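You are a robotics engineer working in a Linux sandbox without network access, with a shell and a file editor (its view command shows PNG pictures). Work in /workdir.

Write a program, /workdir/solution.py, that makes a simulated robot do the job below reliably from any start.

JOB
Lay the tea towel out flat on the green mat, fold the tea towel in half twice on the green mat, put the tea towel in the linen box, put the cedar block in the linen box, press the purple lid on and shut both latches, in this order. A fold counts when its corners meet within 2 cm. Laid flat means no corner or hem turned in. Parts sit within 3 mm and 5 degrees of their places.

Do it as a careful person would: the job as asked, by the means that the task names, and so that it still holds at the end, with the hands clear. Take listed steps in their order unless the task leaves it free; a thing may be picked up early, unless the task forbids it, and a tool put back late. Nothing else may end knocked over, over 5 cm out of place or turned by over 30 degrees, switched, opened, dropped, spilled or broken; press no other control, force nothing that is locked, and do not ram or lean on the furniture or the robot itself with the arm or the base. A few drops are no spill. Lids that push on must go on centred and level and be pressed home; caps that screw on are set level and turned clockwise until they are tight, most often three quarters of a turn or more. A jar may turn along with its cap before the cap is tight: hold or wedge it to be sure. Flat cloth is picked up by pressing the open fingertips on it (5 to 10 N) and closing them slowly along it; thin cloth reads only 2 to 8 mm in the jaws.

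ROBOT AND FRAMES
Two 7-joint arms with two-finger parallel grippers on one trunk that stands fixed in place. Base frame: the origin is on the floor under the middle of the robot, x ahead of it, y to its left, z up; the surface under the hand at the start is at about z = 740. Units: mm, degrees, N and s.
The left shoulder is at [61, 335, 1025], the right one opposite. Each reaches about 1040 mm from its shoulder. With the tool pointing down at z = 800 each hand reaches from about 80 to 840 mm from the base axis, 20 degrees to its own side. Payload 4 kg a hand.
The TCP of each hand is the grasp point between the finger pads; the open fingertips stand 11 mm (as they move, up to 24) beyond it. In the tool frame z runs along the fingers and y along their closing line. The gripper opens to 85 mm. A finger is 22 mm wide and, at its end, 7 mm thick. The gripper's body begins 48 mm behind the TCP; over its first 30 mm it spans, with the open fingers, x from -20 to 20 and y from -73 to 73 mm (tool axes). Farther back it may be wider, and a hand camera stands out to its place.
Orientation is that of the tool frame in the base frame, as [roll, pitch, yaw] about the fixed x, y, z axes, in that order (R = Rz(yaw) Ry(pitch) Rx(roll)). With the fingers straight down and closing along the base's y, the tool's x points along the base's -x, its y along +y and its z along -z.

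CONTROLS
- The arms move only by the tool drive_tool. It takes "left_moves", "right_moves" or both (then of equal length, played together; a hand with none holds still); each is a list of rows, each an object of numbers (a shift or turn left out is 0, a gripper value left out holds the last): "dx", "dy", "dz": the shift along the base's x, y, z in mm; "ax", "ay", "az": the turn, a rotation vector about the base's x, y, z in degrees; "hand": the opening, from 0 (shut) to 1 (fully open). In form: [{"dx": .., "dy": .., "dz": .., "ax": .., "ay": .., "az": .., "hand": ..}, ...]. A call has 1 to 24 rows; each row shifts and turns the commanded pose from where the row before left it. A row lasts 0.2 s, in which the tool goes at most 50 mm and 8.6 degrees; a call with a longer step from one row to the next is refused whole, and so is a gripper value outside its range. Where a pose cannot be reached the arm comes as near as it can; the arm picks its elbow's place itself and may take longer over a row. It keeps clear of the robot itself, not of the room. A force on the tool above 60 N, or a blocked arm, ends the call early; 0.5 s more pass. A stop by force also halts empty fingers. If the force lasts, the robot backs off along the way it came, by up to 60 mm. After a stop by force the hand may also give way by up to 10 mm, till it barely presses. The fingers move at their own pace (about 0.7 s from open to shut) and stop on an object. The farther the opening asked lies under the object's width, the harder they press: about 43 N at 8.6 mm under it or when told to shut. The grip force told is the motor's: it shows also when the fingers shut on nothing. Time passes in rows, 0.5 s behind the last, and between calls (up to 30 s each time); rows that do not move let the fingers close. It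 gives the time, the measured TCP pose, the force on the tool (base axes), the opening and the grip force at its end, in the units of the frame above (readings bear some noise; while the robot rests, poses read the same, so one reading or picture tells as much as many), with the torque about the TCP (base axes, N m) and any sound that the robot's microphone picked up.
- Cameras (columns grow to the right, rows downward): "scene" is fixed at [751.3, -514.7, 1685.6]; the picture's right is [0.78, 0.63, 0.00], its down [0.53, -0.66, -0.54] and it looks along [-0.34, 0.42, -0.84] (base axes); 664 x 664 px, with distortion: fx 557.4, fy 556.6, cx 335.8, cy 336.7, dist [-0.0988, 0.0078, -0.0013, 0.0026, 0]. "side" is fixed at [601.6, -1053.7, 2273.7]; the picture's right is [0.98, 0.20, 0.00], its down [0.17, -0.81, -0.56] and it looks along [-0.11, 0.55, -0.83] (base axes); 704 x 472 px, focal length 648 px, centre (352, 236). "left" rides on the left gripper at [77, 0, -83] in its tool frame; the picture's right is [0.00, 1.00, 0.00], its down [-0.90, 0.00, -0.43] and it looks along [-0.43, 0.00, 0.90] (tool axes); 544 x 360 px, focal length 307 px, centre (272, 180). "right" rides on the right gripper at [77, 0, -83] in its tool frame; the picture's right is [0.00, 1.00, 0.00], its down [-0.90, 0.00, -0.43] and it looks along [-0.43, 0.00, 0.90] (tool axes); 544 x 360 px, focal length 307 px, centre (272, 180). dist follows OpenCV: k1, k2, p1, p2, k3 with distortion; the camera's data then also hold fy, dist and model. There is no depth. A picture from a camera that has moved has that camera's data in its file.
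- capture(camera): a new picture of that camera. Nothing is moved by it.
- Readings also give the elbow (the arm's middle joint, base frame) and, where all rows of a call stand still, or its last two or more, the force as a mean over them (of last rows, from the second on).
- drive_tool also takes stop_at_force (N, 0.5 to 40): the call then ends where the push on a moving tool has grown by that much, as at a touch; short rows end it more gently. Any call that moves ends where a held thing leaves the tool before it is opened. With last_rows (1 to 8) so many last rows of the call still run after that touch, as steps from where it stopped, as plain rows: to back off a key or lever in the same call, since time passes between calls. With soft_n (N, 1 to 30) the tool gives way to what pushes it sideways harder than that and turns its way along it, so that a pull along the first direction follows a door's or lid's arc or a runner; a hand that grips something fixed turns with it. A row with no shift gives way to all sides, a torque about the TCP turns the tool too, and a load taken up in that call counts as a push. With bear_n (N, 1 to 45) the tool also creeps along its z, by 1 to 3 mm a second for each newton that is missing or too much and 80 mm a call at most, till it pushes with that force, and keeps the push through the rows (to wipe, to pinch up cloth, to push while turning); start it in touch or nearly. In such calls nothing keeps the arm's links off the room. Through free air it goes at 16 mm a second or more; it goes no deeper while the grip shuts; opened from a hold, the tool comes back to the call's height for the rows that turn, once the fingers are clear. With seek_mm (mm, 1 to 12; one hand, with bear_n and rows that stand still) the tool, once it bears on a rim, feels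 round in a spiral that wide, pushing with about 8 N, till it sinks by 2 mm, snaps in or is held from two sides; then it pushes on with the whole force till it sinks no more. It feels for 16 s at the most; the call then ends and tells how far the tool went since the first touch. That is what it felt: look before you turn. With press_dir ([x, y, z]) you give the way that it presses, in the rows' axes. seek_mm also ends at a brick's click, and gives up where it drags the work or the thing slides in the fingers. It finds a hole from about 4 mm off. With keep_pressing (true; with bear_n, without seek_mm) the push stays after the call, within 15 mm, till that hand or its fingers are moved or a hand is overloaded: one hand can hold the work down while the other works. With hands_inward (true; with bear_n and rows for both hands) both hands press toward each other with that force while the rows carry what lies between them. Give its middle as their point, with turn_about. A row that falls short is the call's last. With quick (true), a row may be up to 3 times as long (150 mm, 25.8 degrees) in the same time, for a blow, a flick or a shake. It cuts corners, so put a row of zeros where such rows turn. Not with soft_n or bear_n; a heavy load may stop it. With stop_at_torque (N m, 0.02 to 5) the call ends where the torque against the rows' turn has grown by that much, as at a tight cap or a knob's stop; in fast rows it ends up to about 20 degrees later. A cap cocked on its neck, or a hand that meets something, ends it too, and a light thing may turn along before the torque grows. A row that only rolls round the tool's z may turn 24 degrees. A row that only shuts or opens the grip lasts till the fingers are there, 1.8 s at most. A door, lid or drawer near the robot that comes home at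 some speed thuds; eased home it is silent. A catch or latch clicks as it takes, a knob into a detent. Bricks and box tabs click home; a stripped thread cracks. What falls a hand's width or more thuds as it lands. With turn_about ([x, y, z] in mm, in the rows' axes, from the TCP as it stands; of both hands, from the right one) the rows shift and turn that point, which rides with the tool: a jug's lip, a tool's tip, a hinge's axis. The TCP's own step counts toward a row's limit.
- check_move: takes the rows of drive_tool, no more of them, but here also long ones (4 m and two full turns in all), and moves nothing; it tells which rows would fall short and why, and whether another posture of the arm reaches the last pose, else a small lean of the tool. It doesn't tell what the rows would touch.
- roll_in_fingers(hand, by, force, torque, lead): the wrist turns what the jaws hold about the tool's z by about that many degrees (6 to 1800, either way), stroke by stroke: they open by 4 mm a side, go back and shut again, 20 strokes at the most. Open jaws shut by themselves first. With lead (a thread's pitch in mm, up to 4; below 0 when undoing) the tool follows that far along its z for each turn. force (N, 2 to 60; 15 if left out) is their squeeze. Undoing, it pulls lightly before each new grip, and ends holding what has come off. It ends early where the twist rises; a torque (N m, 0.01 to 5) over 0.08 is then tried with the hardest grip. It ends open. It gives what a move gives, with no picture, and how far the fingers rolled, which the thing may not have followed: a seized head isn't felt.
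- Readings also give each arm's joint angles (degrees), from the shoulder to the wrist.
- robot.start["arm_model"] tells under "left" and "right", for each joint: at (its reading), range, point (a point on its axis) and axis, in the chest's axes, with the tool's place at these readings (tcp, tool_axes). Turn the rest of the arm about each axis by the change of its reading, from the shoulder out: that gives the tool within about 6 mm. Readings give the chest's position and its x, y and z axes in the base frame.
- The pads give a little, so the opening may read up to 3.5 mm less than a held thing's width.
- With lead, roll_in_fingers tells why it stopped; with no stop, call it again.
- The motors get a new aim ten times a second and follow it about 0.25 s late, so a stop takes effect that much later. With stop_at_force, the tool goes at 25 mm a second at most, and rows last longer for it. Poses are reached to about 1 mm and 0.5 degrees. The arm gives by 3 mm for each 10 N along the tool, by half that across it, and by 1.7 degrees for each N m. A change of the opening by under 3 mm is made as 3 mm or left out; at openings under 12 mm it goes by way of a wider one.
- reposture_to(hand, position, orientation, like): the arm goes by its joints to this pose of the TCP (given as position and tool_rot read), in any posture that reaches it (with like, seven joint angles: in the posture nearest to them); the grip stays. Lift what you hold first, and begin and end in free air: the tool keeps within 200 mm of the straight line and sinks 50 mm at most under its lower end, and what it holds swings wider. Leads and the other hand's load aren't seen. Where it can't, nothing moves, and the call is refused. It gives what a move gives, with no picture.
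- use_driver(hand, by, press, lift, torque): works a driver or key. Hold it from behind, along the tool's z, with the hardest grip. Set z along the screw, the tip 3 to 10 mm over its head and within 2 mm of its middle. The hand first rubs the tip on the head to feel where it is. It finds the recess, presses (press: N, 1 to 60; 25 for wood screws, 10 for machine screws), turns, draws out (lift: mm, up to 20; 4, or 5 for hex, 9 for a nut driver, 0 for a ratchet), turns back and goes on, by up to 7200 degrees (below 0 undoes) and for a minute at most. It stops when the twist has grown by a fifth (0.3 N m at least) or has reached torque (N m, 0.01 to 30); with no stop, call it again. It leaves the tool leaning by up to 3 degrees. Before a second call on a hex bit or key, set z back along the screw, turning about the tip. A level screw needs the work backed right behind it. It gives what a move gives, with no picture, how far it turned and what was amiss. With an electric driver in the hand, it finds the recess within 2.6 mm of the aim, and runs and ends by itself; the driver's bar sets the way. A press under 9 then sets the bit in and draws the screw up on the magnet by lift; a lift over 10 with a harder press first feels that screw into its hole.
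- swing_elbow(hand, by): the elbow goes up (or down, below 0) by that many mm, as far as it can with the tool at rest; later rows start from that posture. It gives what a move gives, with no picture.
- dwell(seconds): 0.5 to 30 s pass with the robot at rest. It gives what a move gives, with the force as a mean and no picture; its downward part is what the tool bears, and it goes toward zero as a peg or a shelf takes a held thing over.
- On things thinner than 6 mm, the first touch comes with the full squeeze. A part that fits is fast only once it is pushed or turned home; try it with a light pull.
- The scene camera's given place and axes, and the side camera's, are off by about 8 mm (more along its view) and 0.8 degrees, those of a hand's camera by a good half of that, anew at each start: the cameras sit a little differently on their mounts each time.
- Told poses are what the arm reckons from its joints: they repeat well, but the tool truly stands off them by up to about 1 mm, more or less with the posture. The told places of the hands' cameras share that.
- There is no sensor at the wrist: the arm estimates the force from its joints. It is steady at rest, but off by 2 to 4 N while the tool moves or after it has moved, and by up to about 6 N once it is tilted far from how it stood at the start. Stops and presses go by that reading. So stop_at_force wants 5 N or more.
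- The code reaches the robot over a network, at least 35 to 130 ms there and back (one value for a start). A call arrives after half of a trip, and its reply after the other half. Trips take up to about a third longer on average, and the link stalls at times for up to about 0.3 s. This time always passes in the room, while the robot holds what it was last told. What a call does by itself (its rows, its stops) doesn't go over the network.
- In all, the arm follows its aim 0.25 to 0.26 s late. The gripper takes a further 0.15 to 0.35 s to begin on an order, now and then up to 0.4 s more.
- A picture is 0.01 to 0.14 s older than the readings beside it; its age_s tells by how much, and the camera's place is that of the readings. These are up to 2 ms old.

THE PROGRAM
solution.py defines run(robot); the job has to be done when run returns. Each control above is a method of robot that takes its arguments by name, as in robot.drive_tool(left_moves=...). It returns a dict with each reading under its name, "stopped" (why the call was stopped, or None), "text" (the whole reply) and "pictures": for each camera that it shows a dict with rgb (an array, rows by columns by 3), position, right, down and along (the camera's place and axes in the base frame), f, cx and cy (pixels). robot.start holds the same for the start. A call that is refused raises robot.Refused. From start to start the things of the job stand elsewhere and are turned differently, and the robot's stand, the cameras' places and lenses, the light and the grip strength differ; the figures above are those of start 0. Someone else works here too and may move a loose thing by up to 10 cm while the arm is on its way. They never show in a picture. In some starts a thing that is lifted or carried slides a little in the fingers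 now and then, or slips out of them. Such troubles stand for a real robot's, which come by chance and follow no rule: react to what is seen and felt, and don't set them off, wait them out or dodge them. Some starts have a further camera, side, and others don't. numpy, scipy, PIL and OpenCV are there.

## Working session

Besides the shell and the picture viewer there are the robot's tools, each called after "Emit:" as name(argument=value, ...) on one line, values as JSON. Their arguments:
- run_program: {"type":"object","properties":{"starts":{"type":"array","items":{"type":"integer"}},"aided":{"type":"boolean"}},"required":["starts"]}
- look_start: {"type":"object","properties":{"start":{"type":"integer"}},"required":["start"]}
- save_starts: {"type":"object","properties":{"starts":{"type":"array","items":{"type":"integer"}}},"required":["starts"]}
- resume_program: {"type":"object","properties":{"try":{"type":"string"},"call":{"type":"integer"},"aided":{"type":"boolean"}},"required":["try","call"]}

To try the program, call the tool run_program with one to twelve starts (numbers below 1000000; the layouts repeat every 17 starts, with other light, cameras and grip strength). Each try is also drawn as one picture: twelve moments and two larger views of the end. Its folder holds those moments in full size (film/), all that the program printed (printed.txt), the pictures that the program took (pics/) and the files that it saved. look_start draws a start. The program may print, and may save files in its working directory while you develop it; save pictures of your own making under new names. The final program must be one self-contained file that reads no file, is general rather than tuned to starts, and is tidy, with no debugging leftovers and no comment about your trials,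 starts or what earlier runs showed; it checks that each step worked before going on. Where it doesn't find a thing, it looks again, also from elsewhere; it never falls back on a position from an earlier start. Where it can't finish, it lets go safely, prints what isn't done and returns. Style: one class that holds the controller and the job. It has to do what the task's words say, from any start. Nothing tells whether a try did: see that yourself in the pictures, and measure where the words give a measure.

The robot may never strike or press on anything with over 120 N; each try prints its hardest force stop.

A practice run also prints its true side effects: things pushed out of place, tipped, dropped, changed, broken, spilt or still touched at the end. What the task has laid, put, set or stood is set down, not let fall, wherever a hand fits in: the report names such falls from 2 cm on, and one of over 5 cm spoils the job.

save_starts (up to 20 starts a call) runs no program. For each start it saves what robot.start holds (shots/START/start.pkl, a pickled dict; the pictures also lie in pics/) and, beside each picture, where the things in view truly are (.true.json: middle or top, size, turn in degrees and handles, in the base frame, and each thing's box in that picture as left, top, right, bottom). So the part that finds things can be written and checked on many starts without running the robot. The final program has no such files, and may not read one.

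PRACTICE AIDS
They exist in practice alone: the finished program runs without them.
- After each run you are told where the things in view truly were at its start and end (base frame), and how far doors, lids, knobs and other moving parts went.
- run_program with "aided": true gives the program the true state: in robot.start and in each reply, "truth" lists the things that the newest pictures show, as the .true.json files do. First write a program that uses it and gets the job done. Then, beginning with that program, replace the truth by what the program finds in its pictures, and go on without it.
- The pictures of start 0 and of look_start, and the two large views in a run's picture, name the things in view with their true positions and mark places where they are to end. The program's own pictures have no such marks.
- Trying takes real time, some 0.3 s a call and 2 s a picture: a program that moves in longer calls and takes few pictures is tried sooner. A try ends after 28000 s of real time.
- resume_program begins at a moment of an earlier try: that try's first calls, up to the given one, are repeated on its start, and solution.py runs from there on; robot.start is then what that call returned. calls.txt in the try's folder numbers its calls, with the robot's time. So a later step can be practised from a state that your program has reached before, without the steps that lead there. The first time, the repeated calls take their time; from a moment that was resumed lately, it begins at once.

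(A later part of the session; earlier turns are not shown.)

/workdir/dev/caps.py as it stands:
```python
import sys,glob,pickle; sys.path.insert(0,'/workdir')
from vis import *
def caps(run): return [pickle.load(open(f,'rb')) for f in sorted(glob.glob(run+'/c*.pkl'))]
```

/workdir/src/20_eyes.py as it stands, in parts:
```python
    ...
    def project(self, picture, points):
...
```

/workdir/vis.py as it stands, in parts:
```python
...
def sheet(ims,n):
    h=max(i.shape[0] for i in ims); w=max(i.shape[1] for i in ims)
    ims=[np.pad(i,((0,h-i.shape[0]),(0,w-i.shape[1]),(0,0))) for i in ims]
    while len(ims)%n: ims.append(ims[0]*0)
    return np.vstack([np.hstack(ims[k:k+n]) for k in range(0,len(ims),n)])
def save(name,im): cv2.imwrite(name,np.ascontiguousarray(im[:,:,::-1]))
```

View /workdir/v/a.png

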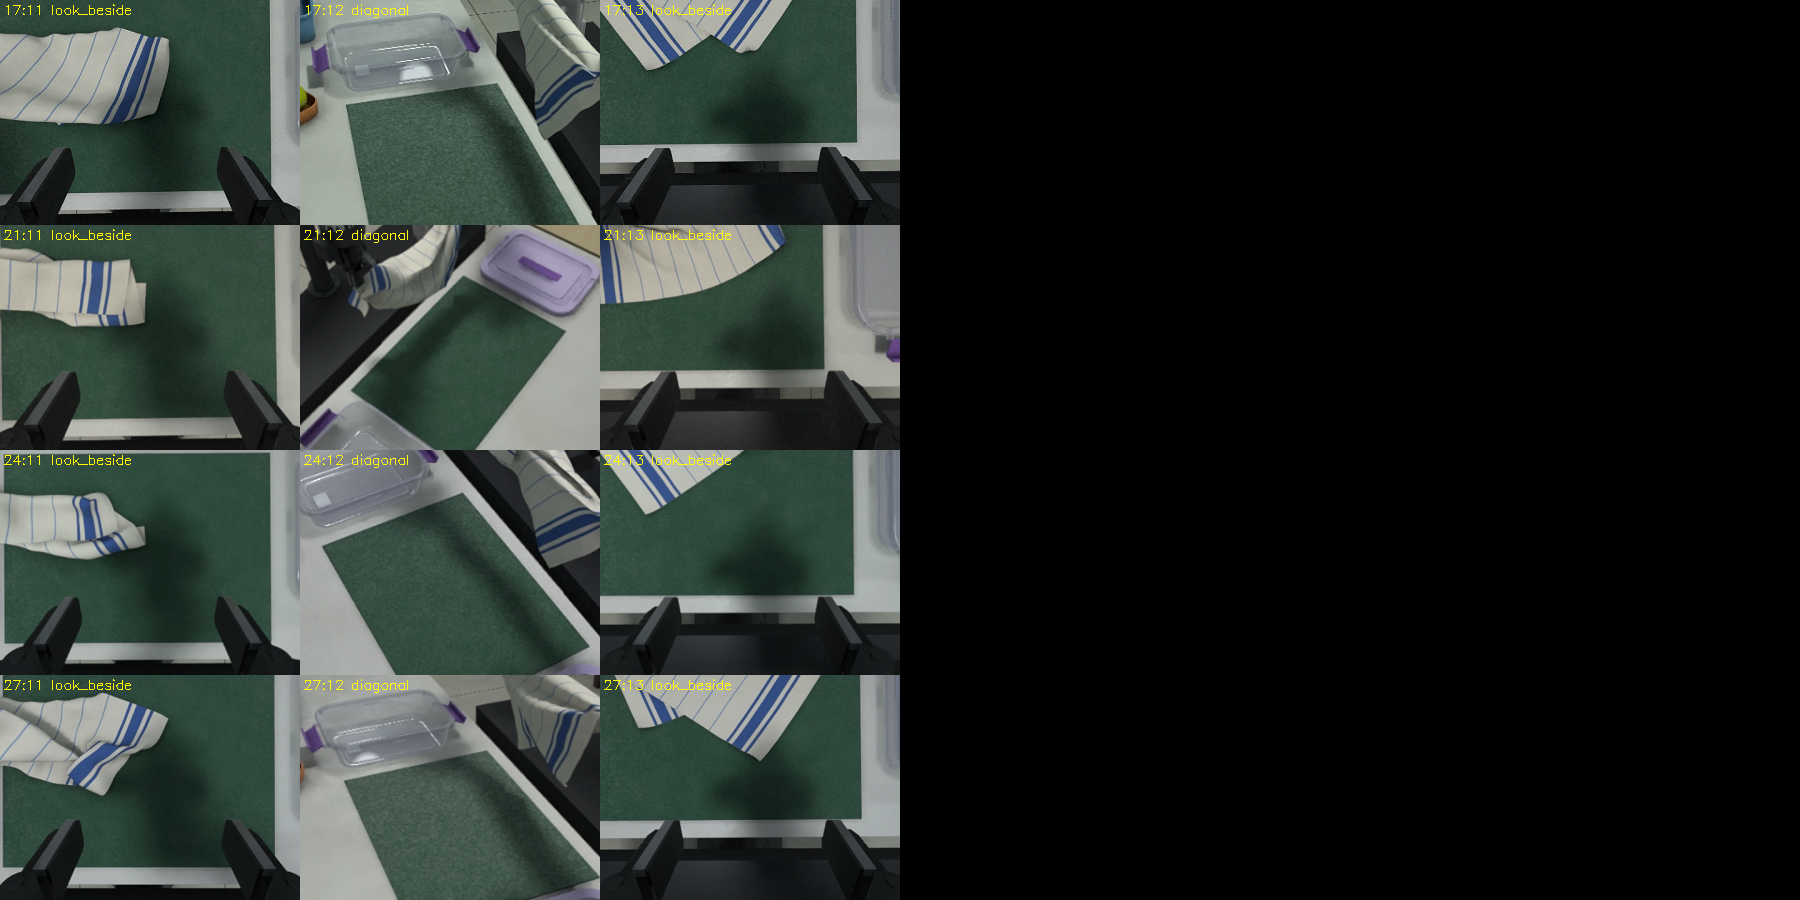

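```bash
cd /workdir && awk '/^def run/,0' dev/e27.py; grep -n "^def " dev/e27.py dev/e30.py | tail -12; awk '/^def run/,0' dev/e30.py; sed -n 112,124p runs/040_start23/calls.txt; grep -A6 "cap 18" runs/040_start23/log.txt | tail -3 | cut -c1-100
```

```text
def run(robot):
    s = Dev(robot); s.restore(ST)
    try:
        x = 439
        R = s.aim('right', [x, -128 + 10, 768], -270, (0, 0))
        L = s.aim('left', [x, 70 - 17, 768], 270, (0, 0))
        s.travel({'left': [s.level('left'), shifted(L, dz=100), shifted(L, dz=6)]}, opening=44)
        press(s, ['left'], 5)
        s.drive({'left': [{'dy': -6}] * 7}); s.shoot('left')
        s.drive({'left': [{'dz': 10}] * 2 + [{'dy': 20, 'dz': 10}] * 2}); s.shoot('left')
        L = tip_pose(s, 'left', [x, 64, 745], 270, (0, 8), 44)
        pinch(s, {'left': L}, 44); s.shoot('left')
        s.move({'left': tip_pose(s, 'left', [x, 64, 760], 270, (0, 0), 0)}, step=8); s.shoot('left')
        s.travel({'right': [s.level('right'), shifted(R, dz=100)]}, opening=44)
        pinch(s, {'right': R}, 44)
        yaws = {h: s.pose(h)[3] for h in SIDE}; y = (s.pose('left')[1] + s.pose('right')[1]) / 2 - 30
        span = s.span(); y += 40
        course(s, yaws, 90, span, [(-10, y - 20, 60)], step=15); s.trace('up')
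        course(s, yaws, 90, span, [(-30, y, 130), (-130, y, 160)], step=30); s.trace('up'); s.peek('drape')
        course(s, yaws, 90, span, [(-110, y, 135), (-40, y, 98), (30, y, 55), (85, y, 22), (110, y, 12)], step=25); s.trace('laid')
        s.grip(SIDE, 24)
        s.move({h: [shifted(s.pose(h), 6, 0, 10), shifted(s.pose(h), 15, 0, 60)] for h in SIDE}, step=15)
        s.look_at_mat()
    except Exception:
        import traceback; s.say(traceback.format_exc())
dev/e30.py:2:def C(s): return np.array(s.truth['tea towel']['own_corners'])[:, :2]
dev/e30.py:3:def taut(s, force=4):
dev/e30.py:7:def pairat(s, yaws, head, span, x, y, z):
dev/e30.py:13:def course(s, yaws, head, span, pts, **o):
dev/e30.py:16:def press(s, hands, force=7):
dev/e30.py:19:def ext(w): return np.interp(w, (0, 20, 36, 44, 60, 85), (24.1, 23.9, 22.8, 21.8, 19, 11))
dev/e30.py:20:def pinch(s, poses, width, force=7):
dev/e30.py:27:def sweep(s, h, edge, inward, width, step=2.5, force=8, gap=4, share=1.0, shove=0):
dev/e30.py:41:def tip_pose(s, h, tip, yaw, lean, w):
dev/e30.py:43:def tilt_pinch(s, h, edge, inward, yaw, width=44, shove=12, tilt=15, force=6, start=2):
dev/e30.py:55:def fold1(s, off, end=8):
dev/e30.py:70:def run(robot):
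def run(robot):
    s = Dev(robot); s.restore(ST)
    try:
        P = {'left': tip_pose(s, 'left', [556, 104, 751], 90, (0, 0), 0), 'right': tip_pose(s, 'right', [556, -78, 751], -270, (0, 0), 0)}
        s.travel({h: [shifted(p, dz=110)] for h, p in P.items()}, opening=44); s.shoot('left'); s.shoot('right')
        s.move(P, step=20); s.grip(SIDE, 0); s.trace('shut')
        span = s.span()
        def st(x, y, z, turn, lean):
            u = toward(90 + turn)
            return {h: tip_pose(s, h, np.r_[np.array([x, y]) + k * u * span / 2, 744 + z], P[h][3] + turn, toward(-70) * lean * (k > 0), 0) for h, k in SIDE.items()}
        def go(pts, **o):
            q = [st(*p) for p in pts]; return s.move({h: [k[h] for k in q] for h in SIDE}, **o)
        go([(535, 13, 60, 0, 0), (490, 13, 170, 0, 0)], step=25); s.trace('up'); s.peek('up')
        B = np.array([474, -332.]); u = toward(-96)
        go([(*(B + u * -230), 200, 84, 0), (*(B + u * -140), 175, 84, 0)], step=30); s.trace('over'); s.peek('over')
        go([(*(B + u * a), z, 84, l) for a, z, l in ((-80, 140, 5), (-20, 85, 10), (30, 35, 13), (48, 10, 14))], step=20); s.trace('in'); s.peek('in')
        s.grip(SIDE, 24)
        s.move({h: [shifted(s.pose(h), *(u * 4), 10), shifted(s.pose(h), *(u * 4), 110)] for h in SIDE}, step=20)
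        s.travel({'left': s.rest_pose('left')})
        s.travel({'right': s.view_pose('right', np.r_[B, 744], 330, -180)}, opening=0); s.shoot('right')
    except Exception:
        import traceback; s.say(traceback.format_exc())
112 262.6 s drive_tool
113 290.0 s drive_tool
114 290.8 s drive_tool
115 292.1 s drive_tool
116 292.9 s drive_tool
117 294.9 s drive_tool
118 312.6 s drive_tool
119 313.9 s drive_tool
120 316.7 s drive_tool
121 317.5 s drive_tool
122 318.8 s drive_tool
123 322.8 s drive_tool
124 323.7 s drive_tool
[313s 738r] pinched R [288,-177,770,-98,0,0] z=769.9 F=[2.1,-1.1,1.2] w=0.9 g=0 
[319s 755r] taut L [542,170,1039,90,0,0] z=1038.7 F=[0.3,-1.5,0.1] w=2.8 g=10 R [540,-210,1040,-90,0
[332s 793r] slid L [295,172,766,90,1,0] z=765.5 F=[3.9,-0.6,5.4] w=47.1 g=2 R [290,-210,764,-90,0,0]
```

```bash
cd /workdir && grep cap runs/027*/log.txt | cut -c1-150; grep cap runs/030*/log.txt | cut -c1-150 | tail -2; python3 - <<'EOF'
import sys; sys.path.insert(0,'dev')
from off import *
ims=[]
for r in ('027_start2','030_start2'):
  for i,c in enumerate(caps('runs/'+r)):
    im=c['rgb']
    if c['cam']=='scene':
        u,v=project(c,[[460,-100 if r[2]=='0' else 30,800]])[0].astype(int); im=np.pad(im,((200,200),(200,200),(0,0)))[v+200-100:v+200+100,u+200-150:u+200+150]
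    im=cv2.resize(im,(450,298),interpolation=cv2.INTER_AREA); im=np.clip(im*(190/np.percentile(im,90)),0,255).astype(np.uint8); cv2.putText(im,f"{r[:3]}:{i+1}",(3,14),0,.5,(255,0,0),1); ims.append(im)
save('v/a.png',sheet(ims,4))
EOF
```

```text
[289s 18r] cap 1 left run [[312,68,747],[305,67,744],[578,64,744],[560,58,746]] 0.5 761.0
[291s 24r] cap 2 left run [[311,67,749],[304,67,744],[578,64,744],[560,60,746]] 0.5 765.0
[303s 60r] cap 3 left run [[324,75,747],[325,75,744],[559,72,744],[550,69,746]] 0.5 774.0
[304s 66r] cap 4 left run [[321,75,747],[323,76,744],[557,74,744],[548,72,746]] 0.5 782.0
[324s 150r] cap 5 scene drape [[313,91,782],[316,95,781],[341,103,785],[338,93,798]] 0.1 923.0
[335s 199r] cap 6 left look_at_mat [[423,94,748],[430,104,744],[435,106,744],[449,101,744]] 0.3 772.0
[352s 107r] cap 5 scene in [[406,-279,744],[387,-279,745],[381,-260,744],[394,-258,745]] 0.2 779.0
[364s 138r] cap 6 right run [[408,-279,744],[389,-278,745],[383,-260,744],[395,-259,745]] 0.3 776.0
```

View /workdir/v/a.png

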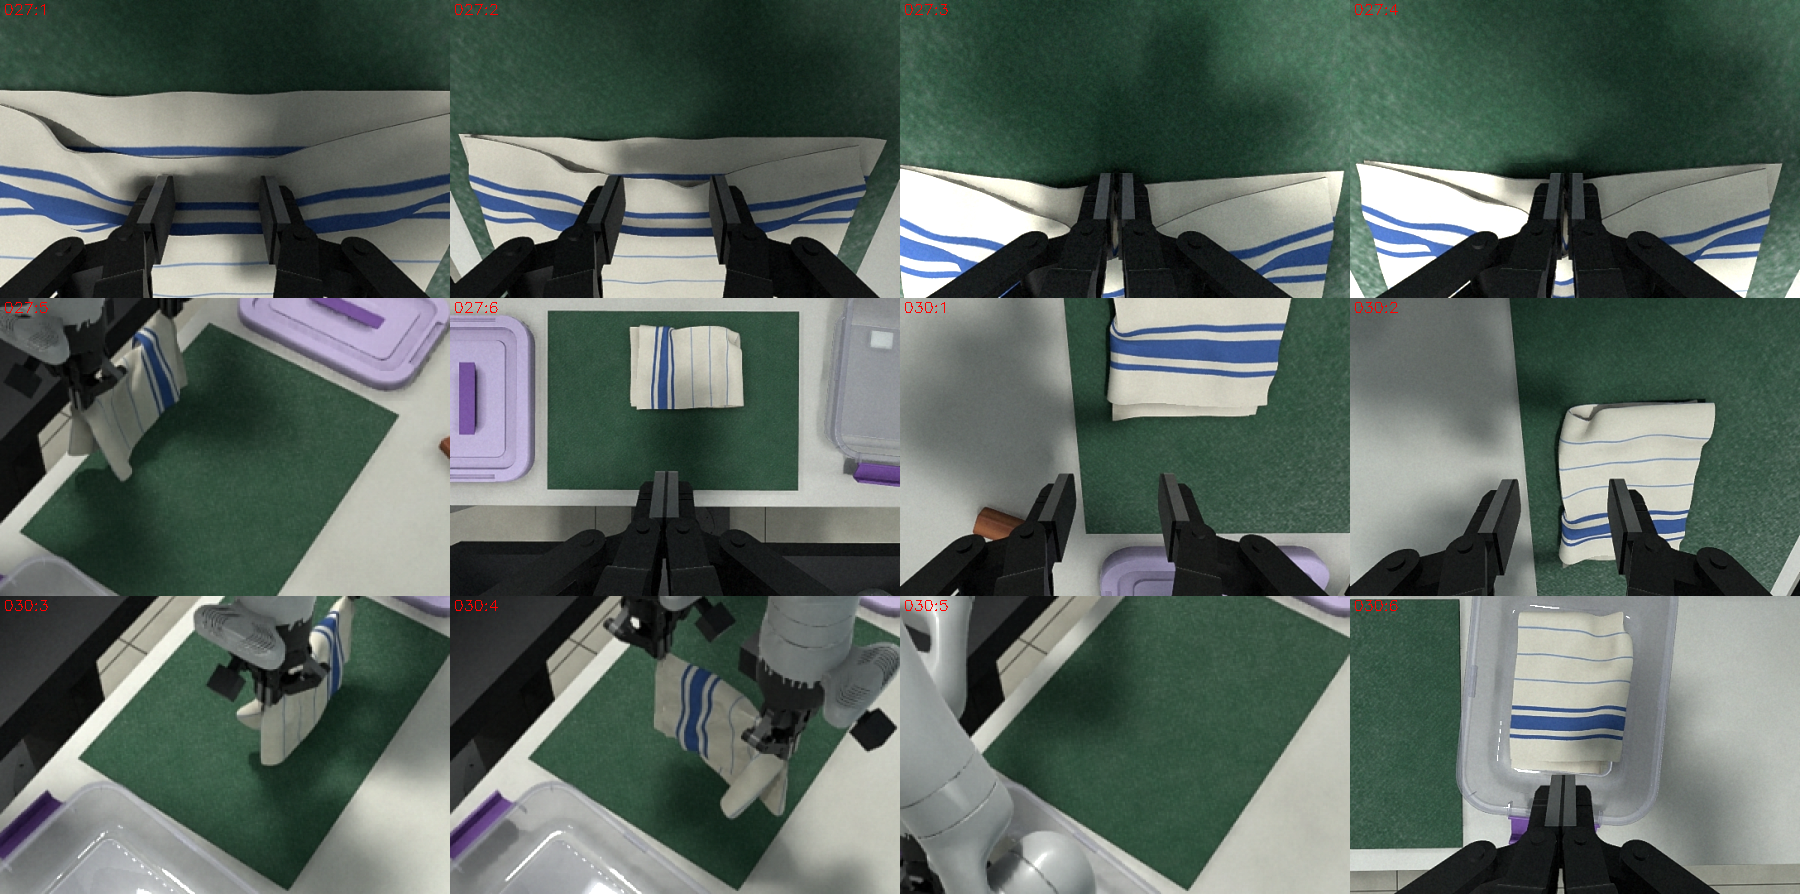

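```bash
cd /workdir && cat src/60_things.py src/70_pack.py
```

```text
    # ---------------------------------------------------------------- seeing the box, the lid and the block

    def patches(self, picture, kind, z, near=None, half=230):
        """The patches of a colour on a level plane, round a place or all over the table, largest first.
        Each has its points, its area, its rectangle, and the tones that lie round it."""
        pitch = 2.0 if near is None else 0.5 if half < 120 else 1.0
        xy = self.grid((580, 0), (440, 720), pitch) if near is None else self.grid(near[:2], (half, half), pitch)
        tone, seen = self.sample(picture, xy, z)
        found = []
        for blob in self.blobs(self.shows(kind, tone) & seen, 3 if near is None else 5):
            gap = cv2.distanceTransform((~blob).astype(np.uint8), cv2.DIST_L2, 3) * pitch
            middle, angle, size = self.rectangle(xy[blob])
            found.append(dict(points=xy[blob], area=blob.sum() * pitch ** 2, middle=middle, angle=angle, size=size,
                              around=tone[(gap > 5) & (gap < 18) & seen], whole=seen[gap < 3].all()))
        return [patch for patch in found if len(patch['around'])]

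    def see_block(self, picture, near=None, half=230, z=TABLE_Z):
        """The block's x, y and heading, or None."""
        for patch in self.patches(picture, 'cedar', z + BLOCK_SIZE[2] * 0.6, near, half):
            warm = np.mean(patch['around'][:, 0] > 0.3)
            if patch['whole'] and 36 < patch['size'][0] < 76 and 800 < patch['area'] < 3300 and warm < 0.06:
                return np.r_[patch['middle'], patch['angle']]
        return None

    def see_lid(self, picture, near=None, half=260):
        """The lid's x, y and heading, roughly and from its outline, or None."""
        for patch in self.patches(picture, 'lid', TABLE_Z + 30, near, half):
            if np.all(np.abs(patch['size'] / LID_SIZE - 1.1) < 0.35) and patch['area'] > 35000:
                return np.r_[patch['middle'], patch['angle']]
        return None

    def lid_outline(self, picture, near):
        """The rays to the edge of the lid-coloured patch that lies at a place."""
        tone = cv2.GaussianBlur(picture['tone'], (0, 0), 1) - self.white[picture['camera']]
        mask = self.shows('lid', tone)
        middle = self.project(picture, np.r_[near[:2], TABLE_Z + 40])[0]
        blobs = [blob for blob in self.blobs(mask & (picture['free'] > 0)) if blob.sum() > 8000]
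        if not blobs:
            return np.zeros((0, 3))
        blob = min(blobs, key=lambda blob: norm(np.argwhere(blob).mean(0)[::-1] - middle))
        edge = max(cv2.findContours(blob.astype(np.uint8), cv2.RETR_EXTERNAL, cv2.CHAIN_APPROX_NONE)[0], key=len)[::3, 0]
        clear = cv2.erode(picture['free'] * ~self.shows('purple', tone), np.ones((9, 9), np.uint8), borderValue=0)
        return self.rays(picture, edge[clear[edge[:, 1], edge[:, 0]] > 0])

    def fit_lid(self, pictures, near):
        """The lid's pose, at the middle of its handle's top, fitted to its outline in pictures from two places."""
        views = [(self.camera_frame(picture)[0], self.lid_outline(picture, near)) for picture in pictures]

        def misses(lid):
            axes, off = tool_axes(lid[3], lid[4:]), []
            for place, rays in views:
                start, ways = (place - lid[:3]) @ axes, rays @ axes
                over = np.array([np.abs(start[:2] + ways[:, :2] * (depth - start[2]) / ways[:, 2:])
                                 for depth in (4, HANDLE_HEIGHT)]) - np.array(LID_SIZE) / 2 + LID_ROUNDING
                outside = np.linalg.norm(np.maximum(over, 0), axis=2) + np.minimum(over.max(2), 0) - LID_ROUNDING
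                off.append(outside.min(0))
            return np.concatenate(off)

        if min(len(rays) for _, rays in views) < 60:
            return None
        lid = np.r_[near[:2], TABLE_Z + 40, near[2], 0, 0]
        for scale in (10, 3, 1):
            lid = least_squares(misses, lid, loss='cauchy', f_scale=scale, x_scale='jac').x
        return lid if np.median(np.abs(misses(lid))) < 3 and norm(lid[4:]) < 40 else None

    def see_handle(self, picture, lid):
        """The lid's pose set right, in its own plane, by where its darker handle shows; None if that doesn't."""
        xy, normal = self.grid(lid[:2], (90, 90), 0.5), tool_axes(lid[3], lid[4:])[:, 2]
        z = lid[2] - (xy - lid[:2]) @ normal[:2] / normal[2]
        tone, seen = self.sample(picture, xy, z)
        mask = self.shows('lid', tone) & seen
        if mask.sum() < 20000:
            return None
        green = cv2.GaussianBlur(tone[..., 1], (0, 0), 1)
        pale, deep = np.percentile(green[mask], [65, 6])
        for blob in self.blobs(mask & (green < pale + 0.45 * min(deep - pale, -0.15)), 7)[:1]:
            middle, _, size = self.rectangle(xy[blob])
            if np.all(np.abs(size - HANDLE_SIZE) < (16, 9)):
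                turn = wrap(heading(np.linalg.eigh(np.cov(xy[blob].T))[1][:, 1]) - lid[3], 180)
                return lid + np.r_[middle - lid[:2], (lid[:2] - middle) @ normal[:2] / normal[2], turn, 0, 0]
        return None

    def see_box(self, picture, near=None, half=230):
        """The box's x, y and heading, from its two open latches, or None."""
        latches = [patch for patch in self.patches(picture, 'purple', LATCH_Z, near, half)
                   if 65 < patch['size'][0] < 118 and patch['size'][1] < 55]
        for one, two in itertools.combinations(latches, 2):
            line = one['middle'] - two['middle']
            across = all(abs(wrap(latch['angle'] - heading(line), 180)) > 65 for latch in (one, two))
            if not across or abs(norm(line) - 2 * LATCH_REACH + 28) > 30:
                continue
            ends = []
            for latch, way in ((one, unit(line)), (two, -unit(line))):
                out, aside = (latch['points'] @ turn2(heading(way))).T
                edge = np.percentile(out, 98)
                ends.append(turn2(heading(way)) @ [edge, np.percentile(aside[out > edge - 14], [3, 97]).mean()])
            return np.r_[np.mean(ends, 0), wrap(heading(ends[0] - ends[1]), 180)]
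        return None

    def look_at(self, hand, place, height, yaw=None):
        """Takes a picture of a place from above, or from as near to that as the hand reaches."""
        yaw = self.bearing(hand, place) + 180 if yaw is None else yaw
        for lower, tilt in ((0, 0), (0, -10), (40, -15), (80, -25), (0, 15), (0, 30), (0, 0)):
            pose = self.view_pose(hand, np.r_[place[:2], TABLE_Z], height - lower, yaw, tilt)
            if self.reaches(hand, pose[:3], pose[4:]):
                break
        self.go({hand: pose}, opening={hand: 0})
        return self.shoot(hand)

    def guesses(self, name, see):
        """Where to look for a thing: where it was last seen, where the fixed cameras show it, and then everywhere."""
        if name in self.places:
            yield self.places[name]
        yield from [place for place in map(see, self.first_pictures) if place is not None][:1]
        self.go({})
        for camera in set(self.robot.start['pictures']) - set(SIDE):
            place = see(self.shoot(camera))
            if place is not None:
                yield place
        for y, x in itertools.product((350, 0, -350), (420, 700)):
            place = see(self.look_at(self.nearer_hand((x, y)), (x, y), 450))
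            if place is not None:
                yield place

    def find(self, name, see, height, yaw=None):
        """Finds a thing and measures its place with a hand's camera."""
        for guess in self.guesses(name, see):
            hand = self.nearer_hand(guess)
            picture = self.look_at(hand, guess, height, yaw and yaw * SIDE[hand])
            place = see(picture, guess)
            if place is None and (guess := see(picture)) is not None:
                place = see(self.look_at(hand, guess, height, yaw and yaw * SIDE[hand]), guess)
            if place is not None:
                self.places[name] = place
                return place
        raise Unfinished(f'the {name} was not found')
    # ---------------------------------------------------------------- the block

    def find_box(self):
        return self.find('box', self.see_box, 370, 90)

    def plan_block(self, block, box):
        """The hand, its poses for taking the block and for setting it down, and the width that it grips.
        Both poses lean alike, across the closing line, so the block comes down as flat as it lay."""
        for slope, hand in itertools.product(range(0, 42, 3), SIDE):
            for turn, width in ((0, BLOCK_SIZE[1]), (180, BLOCK_SIZE[1]), (90, BLOCK_SIZE[0]), (270, BLOCK_SIZE[0])):
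                height = 3 + 11 * math.sin(math.radians(slope))
                poses = [self.at_tip(hand, np.r_[xy, z + height], way + 180, toward(way) * slope, width) for xy, z, way in
                         ((block[:2], TABLE_Z, block[2] + turn), (box[:2], TABLE_Z + 4, self.bearing(hand, box)))]
                if abs(self.winding(hand, block, poses[0][3])) < 100 and all(
                        self.reaches(hand, pose[:3] + [0, 0, dz], pose[4:]) for pose in poses for dz in (0, 110)):
                    return hand, *poses, width
        raise Unfinished('the block is out of reach')

    def take_block(self, box):
        """Picks the block up; returns the plan for it, or None if it is not in the hand."""
        block = self.find('block', self.see_block, 330)
        for _ in range(3):
            hand, take, put, width = self.plan_block(block, box)
            self.go({hand: shifted(take, dz=110)}, opening={hand: width + 32})
            self.travel({hand: self.backed(take, 45)})
            seen = self.see_block(self.shoot(hand), block, 70)
            if seen is None:
                return None
            moved, block = norm(seen[:2] - block[:2]) + abs(wrap(seen[2] - block[2], 180)) / 2, seen
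            if moved < 8:
                break
        self.move({hand: take}, step=20)
        self.grip([hand], 0)
        self.lift([hand], 25, step=20)
        self.trace('block', [hand])
        if abs(self.opening(hand) - width + 2) < 6:
            return hand, put, width
        self.let_go(hand, width + 32)
        return None

    @staticmethod
    def backed(pose, distance):
        """The pose drawn back along the fingers."""
        return shifted(pose, *(-distance * tool_axes(pose[3], pose[4:])[:, 2]))

    def let_go(self, hand, width):
        """Sets down what the hand holds, opens the hand and lifts it clear."""
        if self.opening(hand) > 1:
            self.lift([hand], TABLE_Z + 20 - self.pose(hand)[2], step=5, stop_at_force=6)
        self.grip([hand], width)
        self.travel({hand: self.level(hand)})

    def block_in_box(self, box):
        picture = self.look_at(self.nearer_hand(box), box, 370, SIDE[self.nearer_hand(box)] * 90)
        return any(patch['area'] > 700 and np.all(np.abs((patch['middle'] - box[:2]) @ turn2(box[2])) < (115, 85))
                   for patch in self.patches(picture, 'cedar', TABLE_Z + 30, box))

    def pack_block(self):
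        for _ in range(5):
            box = self.find_box()
            plan = self.take_block(box)
            if plan is None:
                continue
            hand, put, width = plan
            if self.go({hand: shifted(put, dz=110)}, loaded=True) and self.opening(hand) > width / 2:
                self.move({hand: shifted(put, dz=45)}, step=25)
                self.let_go(hand, width + 14)
            if self.block_in_box(box):
                return
        raise Unfinished('the cedar block is not in the box')
```

```bash
cd /workdir && ls && ls src dev && wc -l src/* && cat mk.sh && cat src/00_head.py src/10_arms.py
```

```text
__pycache__
dev
mk.sh
pics
runs
shots
show_starts.py
solution.py
src
src_038
start0
v
vis.py
dev:
base.py
caps.py
col.py
devjob.py
e1.py
e10.py
e11.py
e12.py
e13.py
e14.py
e15.py
e16.py
e17.py
e18.py
e19.py
e2.py
e20.py
e21.py
e22.py
e23.py
e24.py
e25.py
e26.py
e27.py
e28.py
e29.py
e3.py
e30.py
e31.py
e33.py
e34.py
e35.py
e36.py
e4.py
e40.py
e41.py
e42.py
e43.py
e44.py
e5.py
e7.py
e8.py
e9.py
lib8.py
lib9.py
mkst.py
off.py
old_50_towel.txt
sh.py
st.py
st2.txt
t1.py
t_fr.py
t_h2.py
t_heap.py
t_lid.py
t_mat.py
t_things.py
tv.py

src:
00_head.py
10_arms.py
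20_eyes.py
30_mat.py
40_towelsee.py
50_cloth.py
52_spread.py
60_things.py
70_pack.py
75_lid.py
   95 src/00_head.py
  150 src/10_arms.py
  133 src/20_eyes.py
   79 src/30_mat.py
  116 src/40_towelsee.py
  109 src/50_cloth.py
  235 src/52_spread.py
  136 src/60_things.py
   71 src/70_pack.py
  186 src/75_lid.py
 1310 total
#!/bin/sh
cd /workdir; cat src/[0-8]*.py dev/devjob.py dev/st.py dev/$1.py > solution.py; python3 -m py_compile solution.py; date
"""Spreads and folds a tea towel, packs it into the linen box with a cedar block and latches the lid.

A pose is an array [x, y, z, yaw, lean_x, lean_y]. With yaw 0 the fingers close along the base's y
and the hand camera looks ahead; the lean (degrees) tips the fingers from straight down toward x and y.
Pictures are judged by their tone: warmth (log R/B), greenness and log brightness, all against the table.
"""
import itertools
import math

import cv2
import numpy as np
from scipy import ndimage
from scipy.optimize import least_squares
from scipy.spatial.transform import Rotation

SIDE = {'left': 1, 'right': -1}
TABLE_Z = 740.0
MAT_Z = TABLE_Z + 3
MAT_SIZE = (320.0, 450.0)
CAMERA_AT = np.array([77.0, 0.0, -83.0])
CAMERA_DIP = 25.5
UPPER_ARM, FOREARM, WRIST_TO_TCP = 420.8, 314.4, 309.5
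TOWEL_SIZE, PINCH_WIDTH = np.array([392.0, 275.0]), 44.0
BLOCK_SIZE = (50.0, 30.0, 18.0)
LID_SIZE, LID_ROUNDING, HANDLE_SIZE, HANDLE_HEIGHT = (290.0, 220.0), 42.0, (124.0, 26.0), 13.5
RIM_Z, LID_HOME_Z, LATCH_Z = TABLE_Z + 70, TABLE_Z + 71, TABLE_Z + 45
LATCH_REACH, LATCH_SHUT = 181.0, 156.0


class Unfinished(Exception):
    """A step of the job could not be done."""


def unit(v):
    v = np.asarray(v, float)
    return v / (np.linalg.norm(v) + 1e-12)


def norm(v):
    return float(np.linalg.norm(v))


def heading(v):
    return math.degrees(math.atan2(v[1], v[0]))


def toward(degrees):
    return np.array([math.cos(math.radians(degrees)), math.sin(math.radians(degrees))])


def wrap(degrees, period=360.0):
    return (degrees + period / 2) % period - period / 2


def turn2(degrees):
    return np.column_stack([toward(degrees), toward(degrees + 90)])


def tool_axes(yaw, lean):
    tip = Rotation.from_rotvec([lean[1], -lean[0], 0], degrees=True)
    return (tip * Rotation.from_euler('z', yaw, degrees=True)).as_matrix() @ np.diag([-1.0, 1.0, -1.0])


def other(hand):
    return 'right' if hand == 'left' else 'left'


def finger_length(width):
    """How far the fingertips stand beyond the TCP at an opening."""
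    return float(np.interp(width, (0, 20, 36, 44, 60, 85), (24.1, 23.9, 22.8, 21.8, 19, 11)))


def shifted(pose, dx=0.0, dy=0.0, dz=0.0):
    return pose + [dx, dy, dz, 0, 0, 0]


class Job:
    """The controller of both arms, the eyes, and the steps of the job."""

    def __init__(self, robot):
        self.robot = robot
        self.now = robot.start
        self.shoulder = {hand: np.add(robot.start['arm_model'][hand]['point'][1], robot.start['chest position'])
                         for hand in SIDE}
        self.white = {}
        self.mount_error = {}
        self.mat = None
        self.mat_size = np.array(MAT_SIZE)
        self.places = {}
        self.first_pictures = []
        self.last_picture = None

    def say(self, *words):
        print(*words)

    # ---------------------------------------------------------------- arms

    def pose(self, hand):
        """The measured pose, with the yaw counted as the wrist is wound."""
        place = np.array(self.now[hand + '_position'], float)
        axes = Rotation.from_euler('xyz', self.now[hand + '_tool_rot'], degrees=True).as_matrix()
        lean = unit(axes[:2, 2]) * math.degrees(math.acos(min(1.0, -axes[2, 2])))
        yaw = -heading(tool_axes(0, lean).T @ axes[:, 0])
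        wound = self.bearing(hand, place) + SIDE[hand] * (180 - self.now[hand + '_joint angles'][6])
        return np.r_[place, wound + wrap(yaw - wound), lean]

    def opening(self, hand):
        return self.now[hand + '_gripper_width']

    def force(self, hand):
        return np.array(self.now[hand + '_ft_force'], float)

    def bearing(self, hand, place):
        return heading(np.asarray(place)[:2] - self.shoulder[hand][:2])

    def winding(self, hand, place, yaw):
        """How far the wrist stands from the middle of its range at this yaw."""
        return wrap(yaw - self.bearing(hand, place) - SIDE[hand] * 175)

    def reaches(self, hand, place, lean):
        fingers = tool_axes(0, lean)[:, 2]
        span = np.asarray(place) - WRIST_TO_TCP * fingers - self.shoulder[hand]
        length = norm(span)
        if not 258 < length < 718:
            return False
        rise = math.atan2(span[2], norm(span[:2])) - math.acos(
            (length ** 2 + FOREARM ** 2 - UPPER_ARM ** 2) / (2 * length * FOREARM))
        forearm = np.r_[unit(span[:2]) * math.cos(rise), math.sin(rise)]
        return forearm @ fingers > math.cos(math.radians(110))

    def least_lean(self, hand, place, way=None, most=60):
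        """The smallest lean along `way` with which the hand reaches the place, or None."""
        way = toward(self.bearing(hand, place)) if way is None else way
        for degrees in sorted(range(-most, most + 1, 2), key=abs):
            if self.reaches(hand, place, way * degrees):
                return way * degrees
        return None

    def aim(self, hand, place, yaw, lean=None):
        """A pose at the place; without a lean it leans as little as the arm's reach allows."""
        if lean is None:
            lean = self.least_lean(hand, place)
        if lean is None:
            raise Unfinished('a place is out of reach')
        return np.r_[place, self.bearing(hand, place) + SIDE[hand] * 175 + self.winding(hand, place, yaw), lean]

    def drive(self, rows, **options):
        """Plays rows, given by hand; tells whether they ran to their end."""
        for first in range(0, len(next(iter(rows.values()))), 24):
            moves = {hand + '_moves': part[first:first + 24] for hand, part in rows.items()}
            self.now = self.robot.drive_tool(**moves, **options)
            if self.now['stopped']:
                return False
        return True

    def move(self, ways, opening=None, step=45.0, settle=0, **options):
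        """Moves hands together through their poses; tells whether they all arrived."""
        ways = {hand: np.atleast_2d(np.array(way, float)) for hand, way in ways.items()}
        paths = {hand: [self.pose(hand)] for hand in ways}
        for leg in range(max(map(len, ways.values()))):
            change = {hand: way[min(leg, len(way) - 1)] - paths[hand][-1] for hand, way in ways.items()}
            count = max(math.ceil(max(norm(c[:3]) / step, norm(c[3:]) / 8, 0.01)) for c in change.values())
            for hand, path in paths.items():
                path += [path[-1] + change[hand] * (k + 1) / count for k in range(count)]
        rows = {}
        for hand, path in paths.items():
            rows[hand] = [self.row(a, b) for a, b in zip(path, path[1:])] + [{} for _ in range(settle)]
            width = opening.get(hand) if isinstance(opening, dict) else opening
            if width is not None:
                rows[hand][0]['hand'] = min(1.0, width / 85)
        if not self.drive(rows, **options):
            return False
        errors = [self.pose(hand) - way[-1] for hand, way in ways.items()]
        return all(norm(e[:3]) < 10 and norm(e[3:]) < 5 for e in errors)

    @staticmethod
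    def row(a, b):
        turn = Rotation.from_matrix(tool_axes(b[3], b[4:]) @ tool_axes(a[3], a[4:]).T).as_rotvec(degrees=True)
        return dict(zip(('dx', 'dy', 'dz', 'ax', 'ay', 'az'), map(float, (*(b - a)[:3], *turn))))

    def travel(self, ways, **options):
        """Moves through free air; a hand that falls short is sent on once more."""
        if self.move(ways, **options):
            return True
        ends = {hand: np.atleast_2d(way)[-1] for hand, way in ways.items()}
        return all([self.move({hand: end}) for hand, end in ends.items()])

    def lift(self, hands, height, **options):
        return self.move({hand: shifted(self.pose(hand), dz=height) for hand in hands}, **options)

    def grip(self, hands, width):
        self.drive({hand: [{'hand': min(1.0, width / 85)}] for hand in hands})

    def rest_pose(self, hand):
        """A pose out at the side that leaves room for the other arm."""
        return self.aim(hand, [370, SIDE[hand] * 600, TABLE_Z + 290], SIDE[hand] * 200, (10, SIDE[hand] * 8))

    def above(self, hand, pose, height):
        """A pose over the given one, drawn toward the middle of the arm's reach as far as that asks."""
        over = shifted(pose, dz=height)
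        way = toward(self.bearing(hand, pose)) * (-10 if norm(pose[:2] - self.shoulder[hand][:2]) > 400 else 10)
        for _ in range(15):
            if not self.reaches(hand, over[:3], over[4:]):
                over[:2] += way
        return over

    def level(self, hand):
        """The pose that the hand has, lifted to a height at which it clears all that is on the table."""
        pose = self.pose(hand)
        return self.above(hand, pose, max(0.0, TABLE_Z + 150 - pose[2]))

    def send(self, poses, loaded=False, **options):
        """Takes hands to poses over all that is on the table."""
        arrived = self.travel({hand: [self.level(hand), pose] for hand, pose in poses.items()}, **options)
        for hand, pose in poses.items():
            if self.now[hand + '_joint angles'][1] < -20 and not loaded and (not arrived or pose[2] < TABLE_Z + 180):
                out = pose[:2] - self.shoulder[hand][:2]
                place = self.shoulder[hand][:2] + unit(out) * np.clip(norm(out), 330, 600)
                self.unwind(hand, np.r_[place, TABLE_Z + 230, pose[3], 0, 0])
                arrived = self.travel({hand: pose})
        return arrived

    def go(self, poses, **options):
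        """Sends hands to poses; a hand without a pose makes room."""
        return self.send({hand: poses.get(hand, self.rest_pose(hand)) for hand in SIDE}, **options)

    def at_tip(self, hand, tip, yaw, lean, width):
        """The pose that puts the point between the fingertips at `tip`."""
        return self.aim(hand, np.asarray(tip, float) - finger_length(width) * tool_axes(yaw, lean)[:, 2], yaw, lean)

    def nearer_hand(self, place):
        return 'left' if place[1] > -60 else 'right'

    def unwind(self, hand, pose):
        """Takes the arm to a pose in its working posture: elbow up and ahead, the wrist wound as the yaw says."""
        self.travel({hand: self.above(hand, self.pose(hand), max(0.0, pose[2] - self.pose(hand)[2]))})
        turn = Rotation.from_matrix(tool_axes(pose[3], pose[4:])).as_euler('xyz', degrees=True)
        like = [-SIDE[hand] * self.bearing(hand, pose), 25, 0, 100, 0, 70, 5 - SIDE[hand] * self.winding(hand, pose, pose[3])]
        self.say('unwind', hand, self.now[hand + '_joint angles'], like)
        try:
            self.now = self.robot.reposture_to(hand=hand, position=pose[:3].tolist(), orientation=turn.tolist(), like=like)
        except self.robot.Refused:
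            self.say('refused')
            self.travel({hand: pose})
        self.say('unwound', self.now[hand + '_joint angles'])
```

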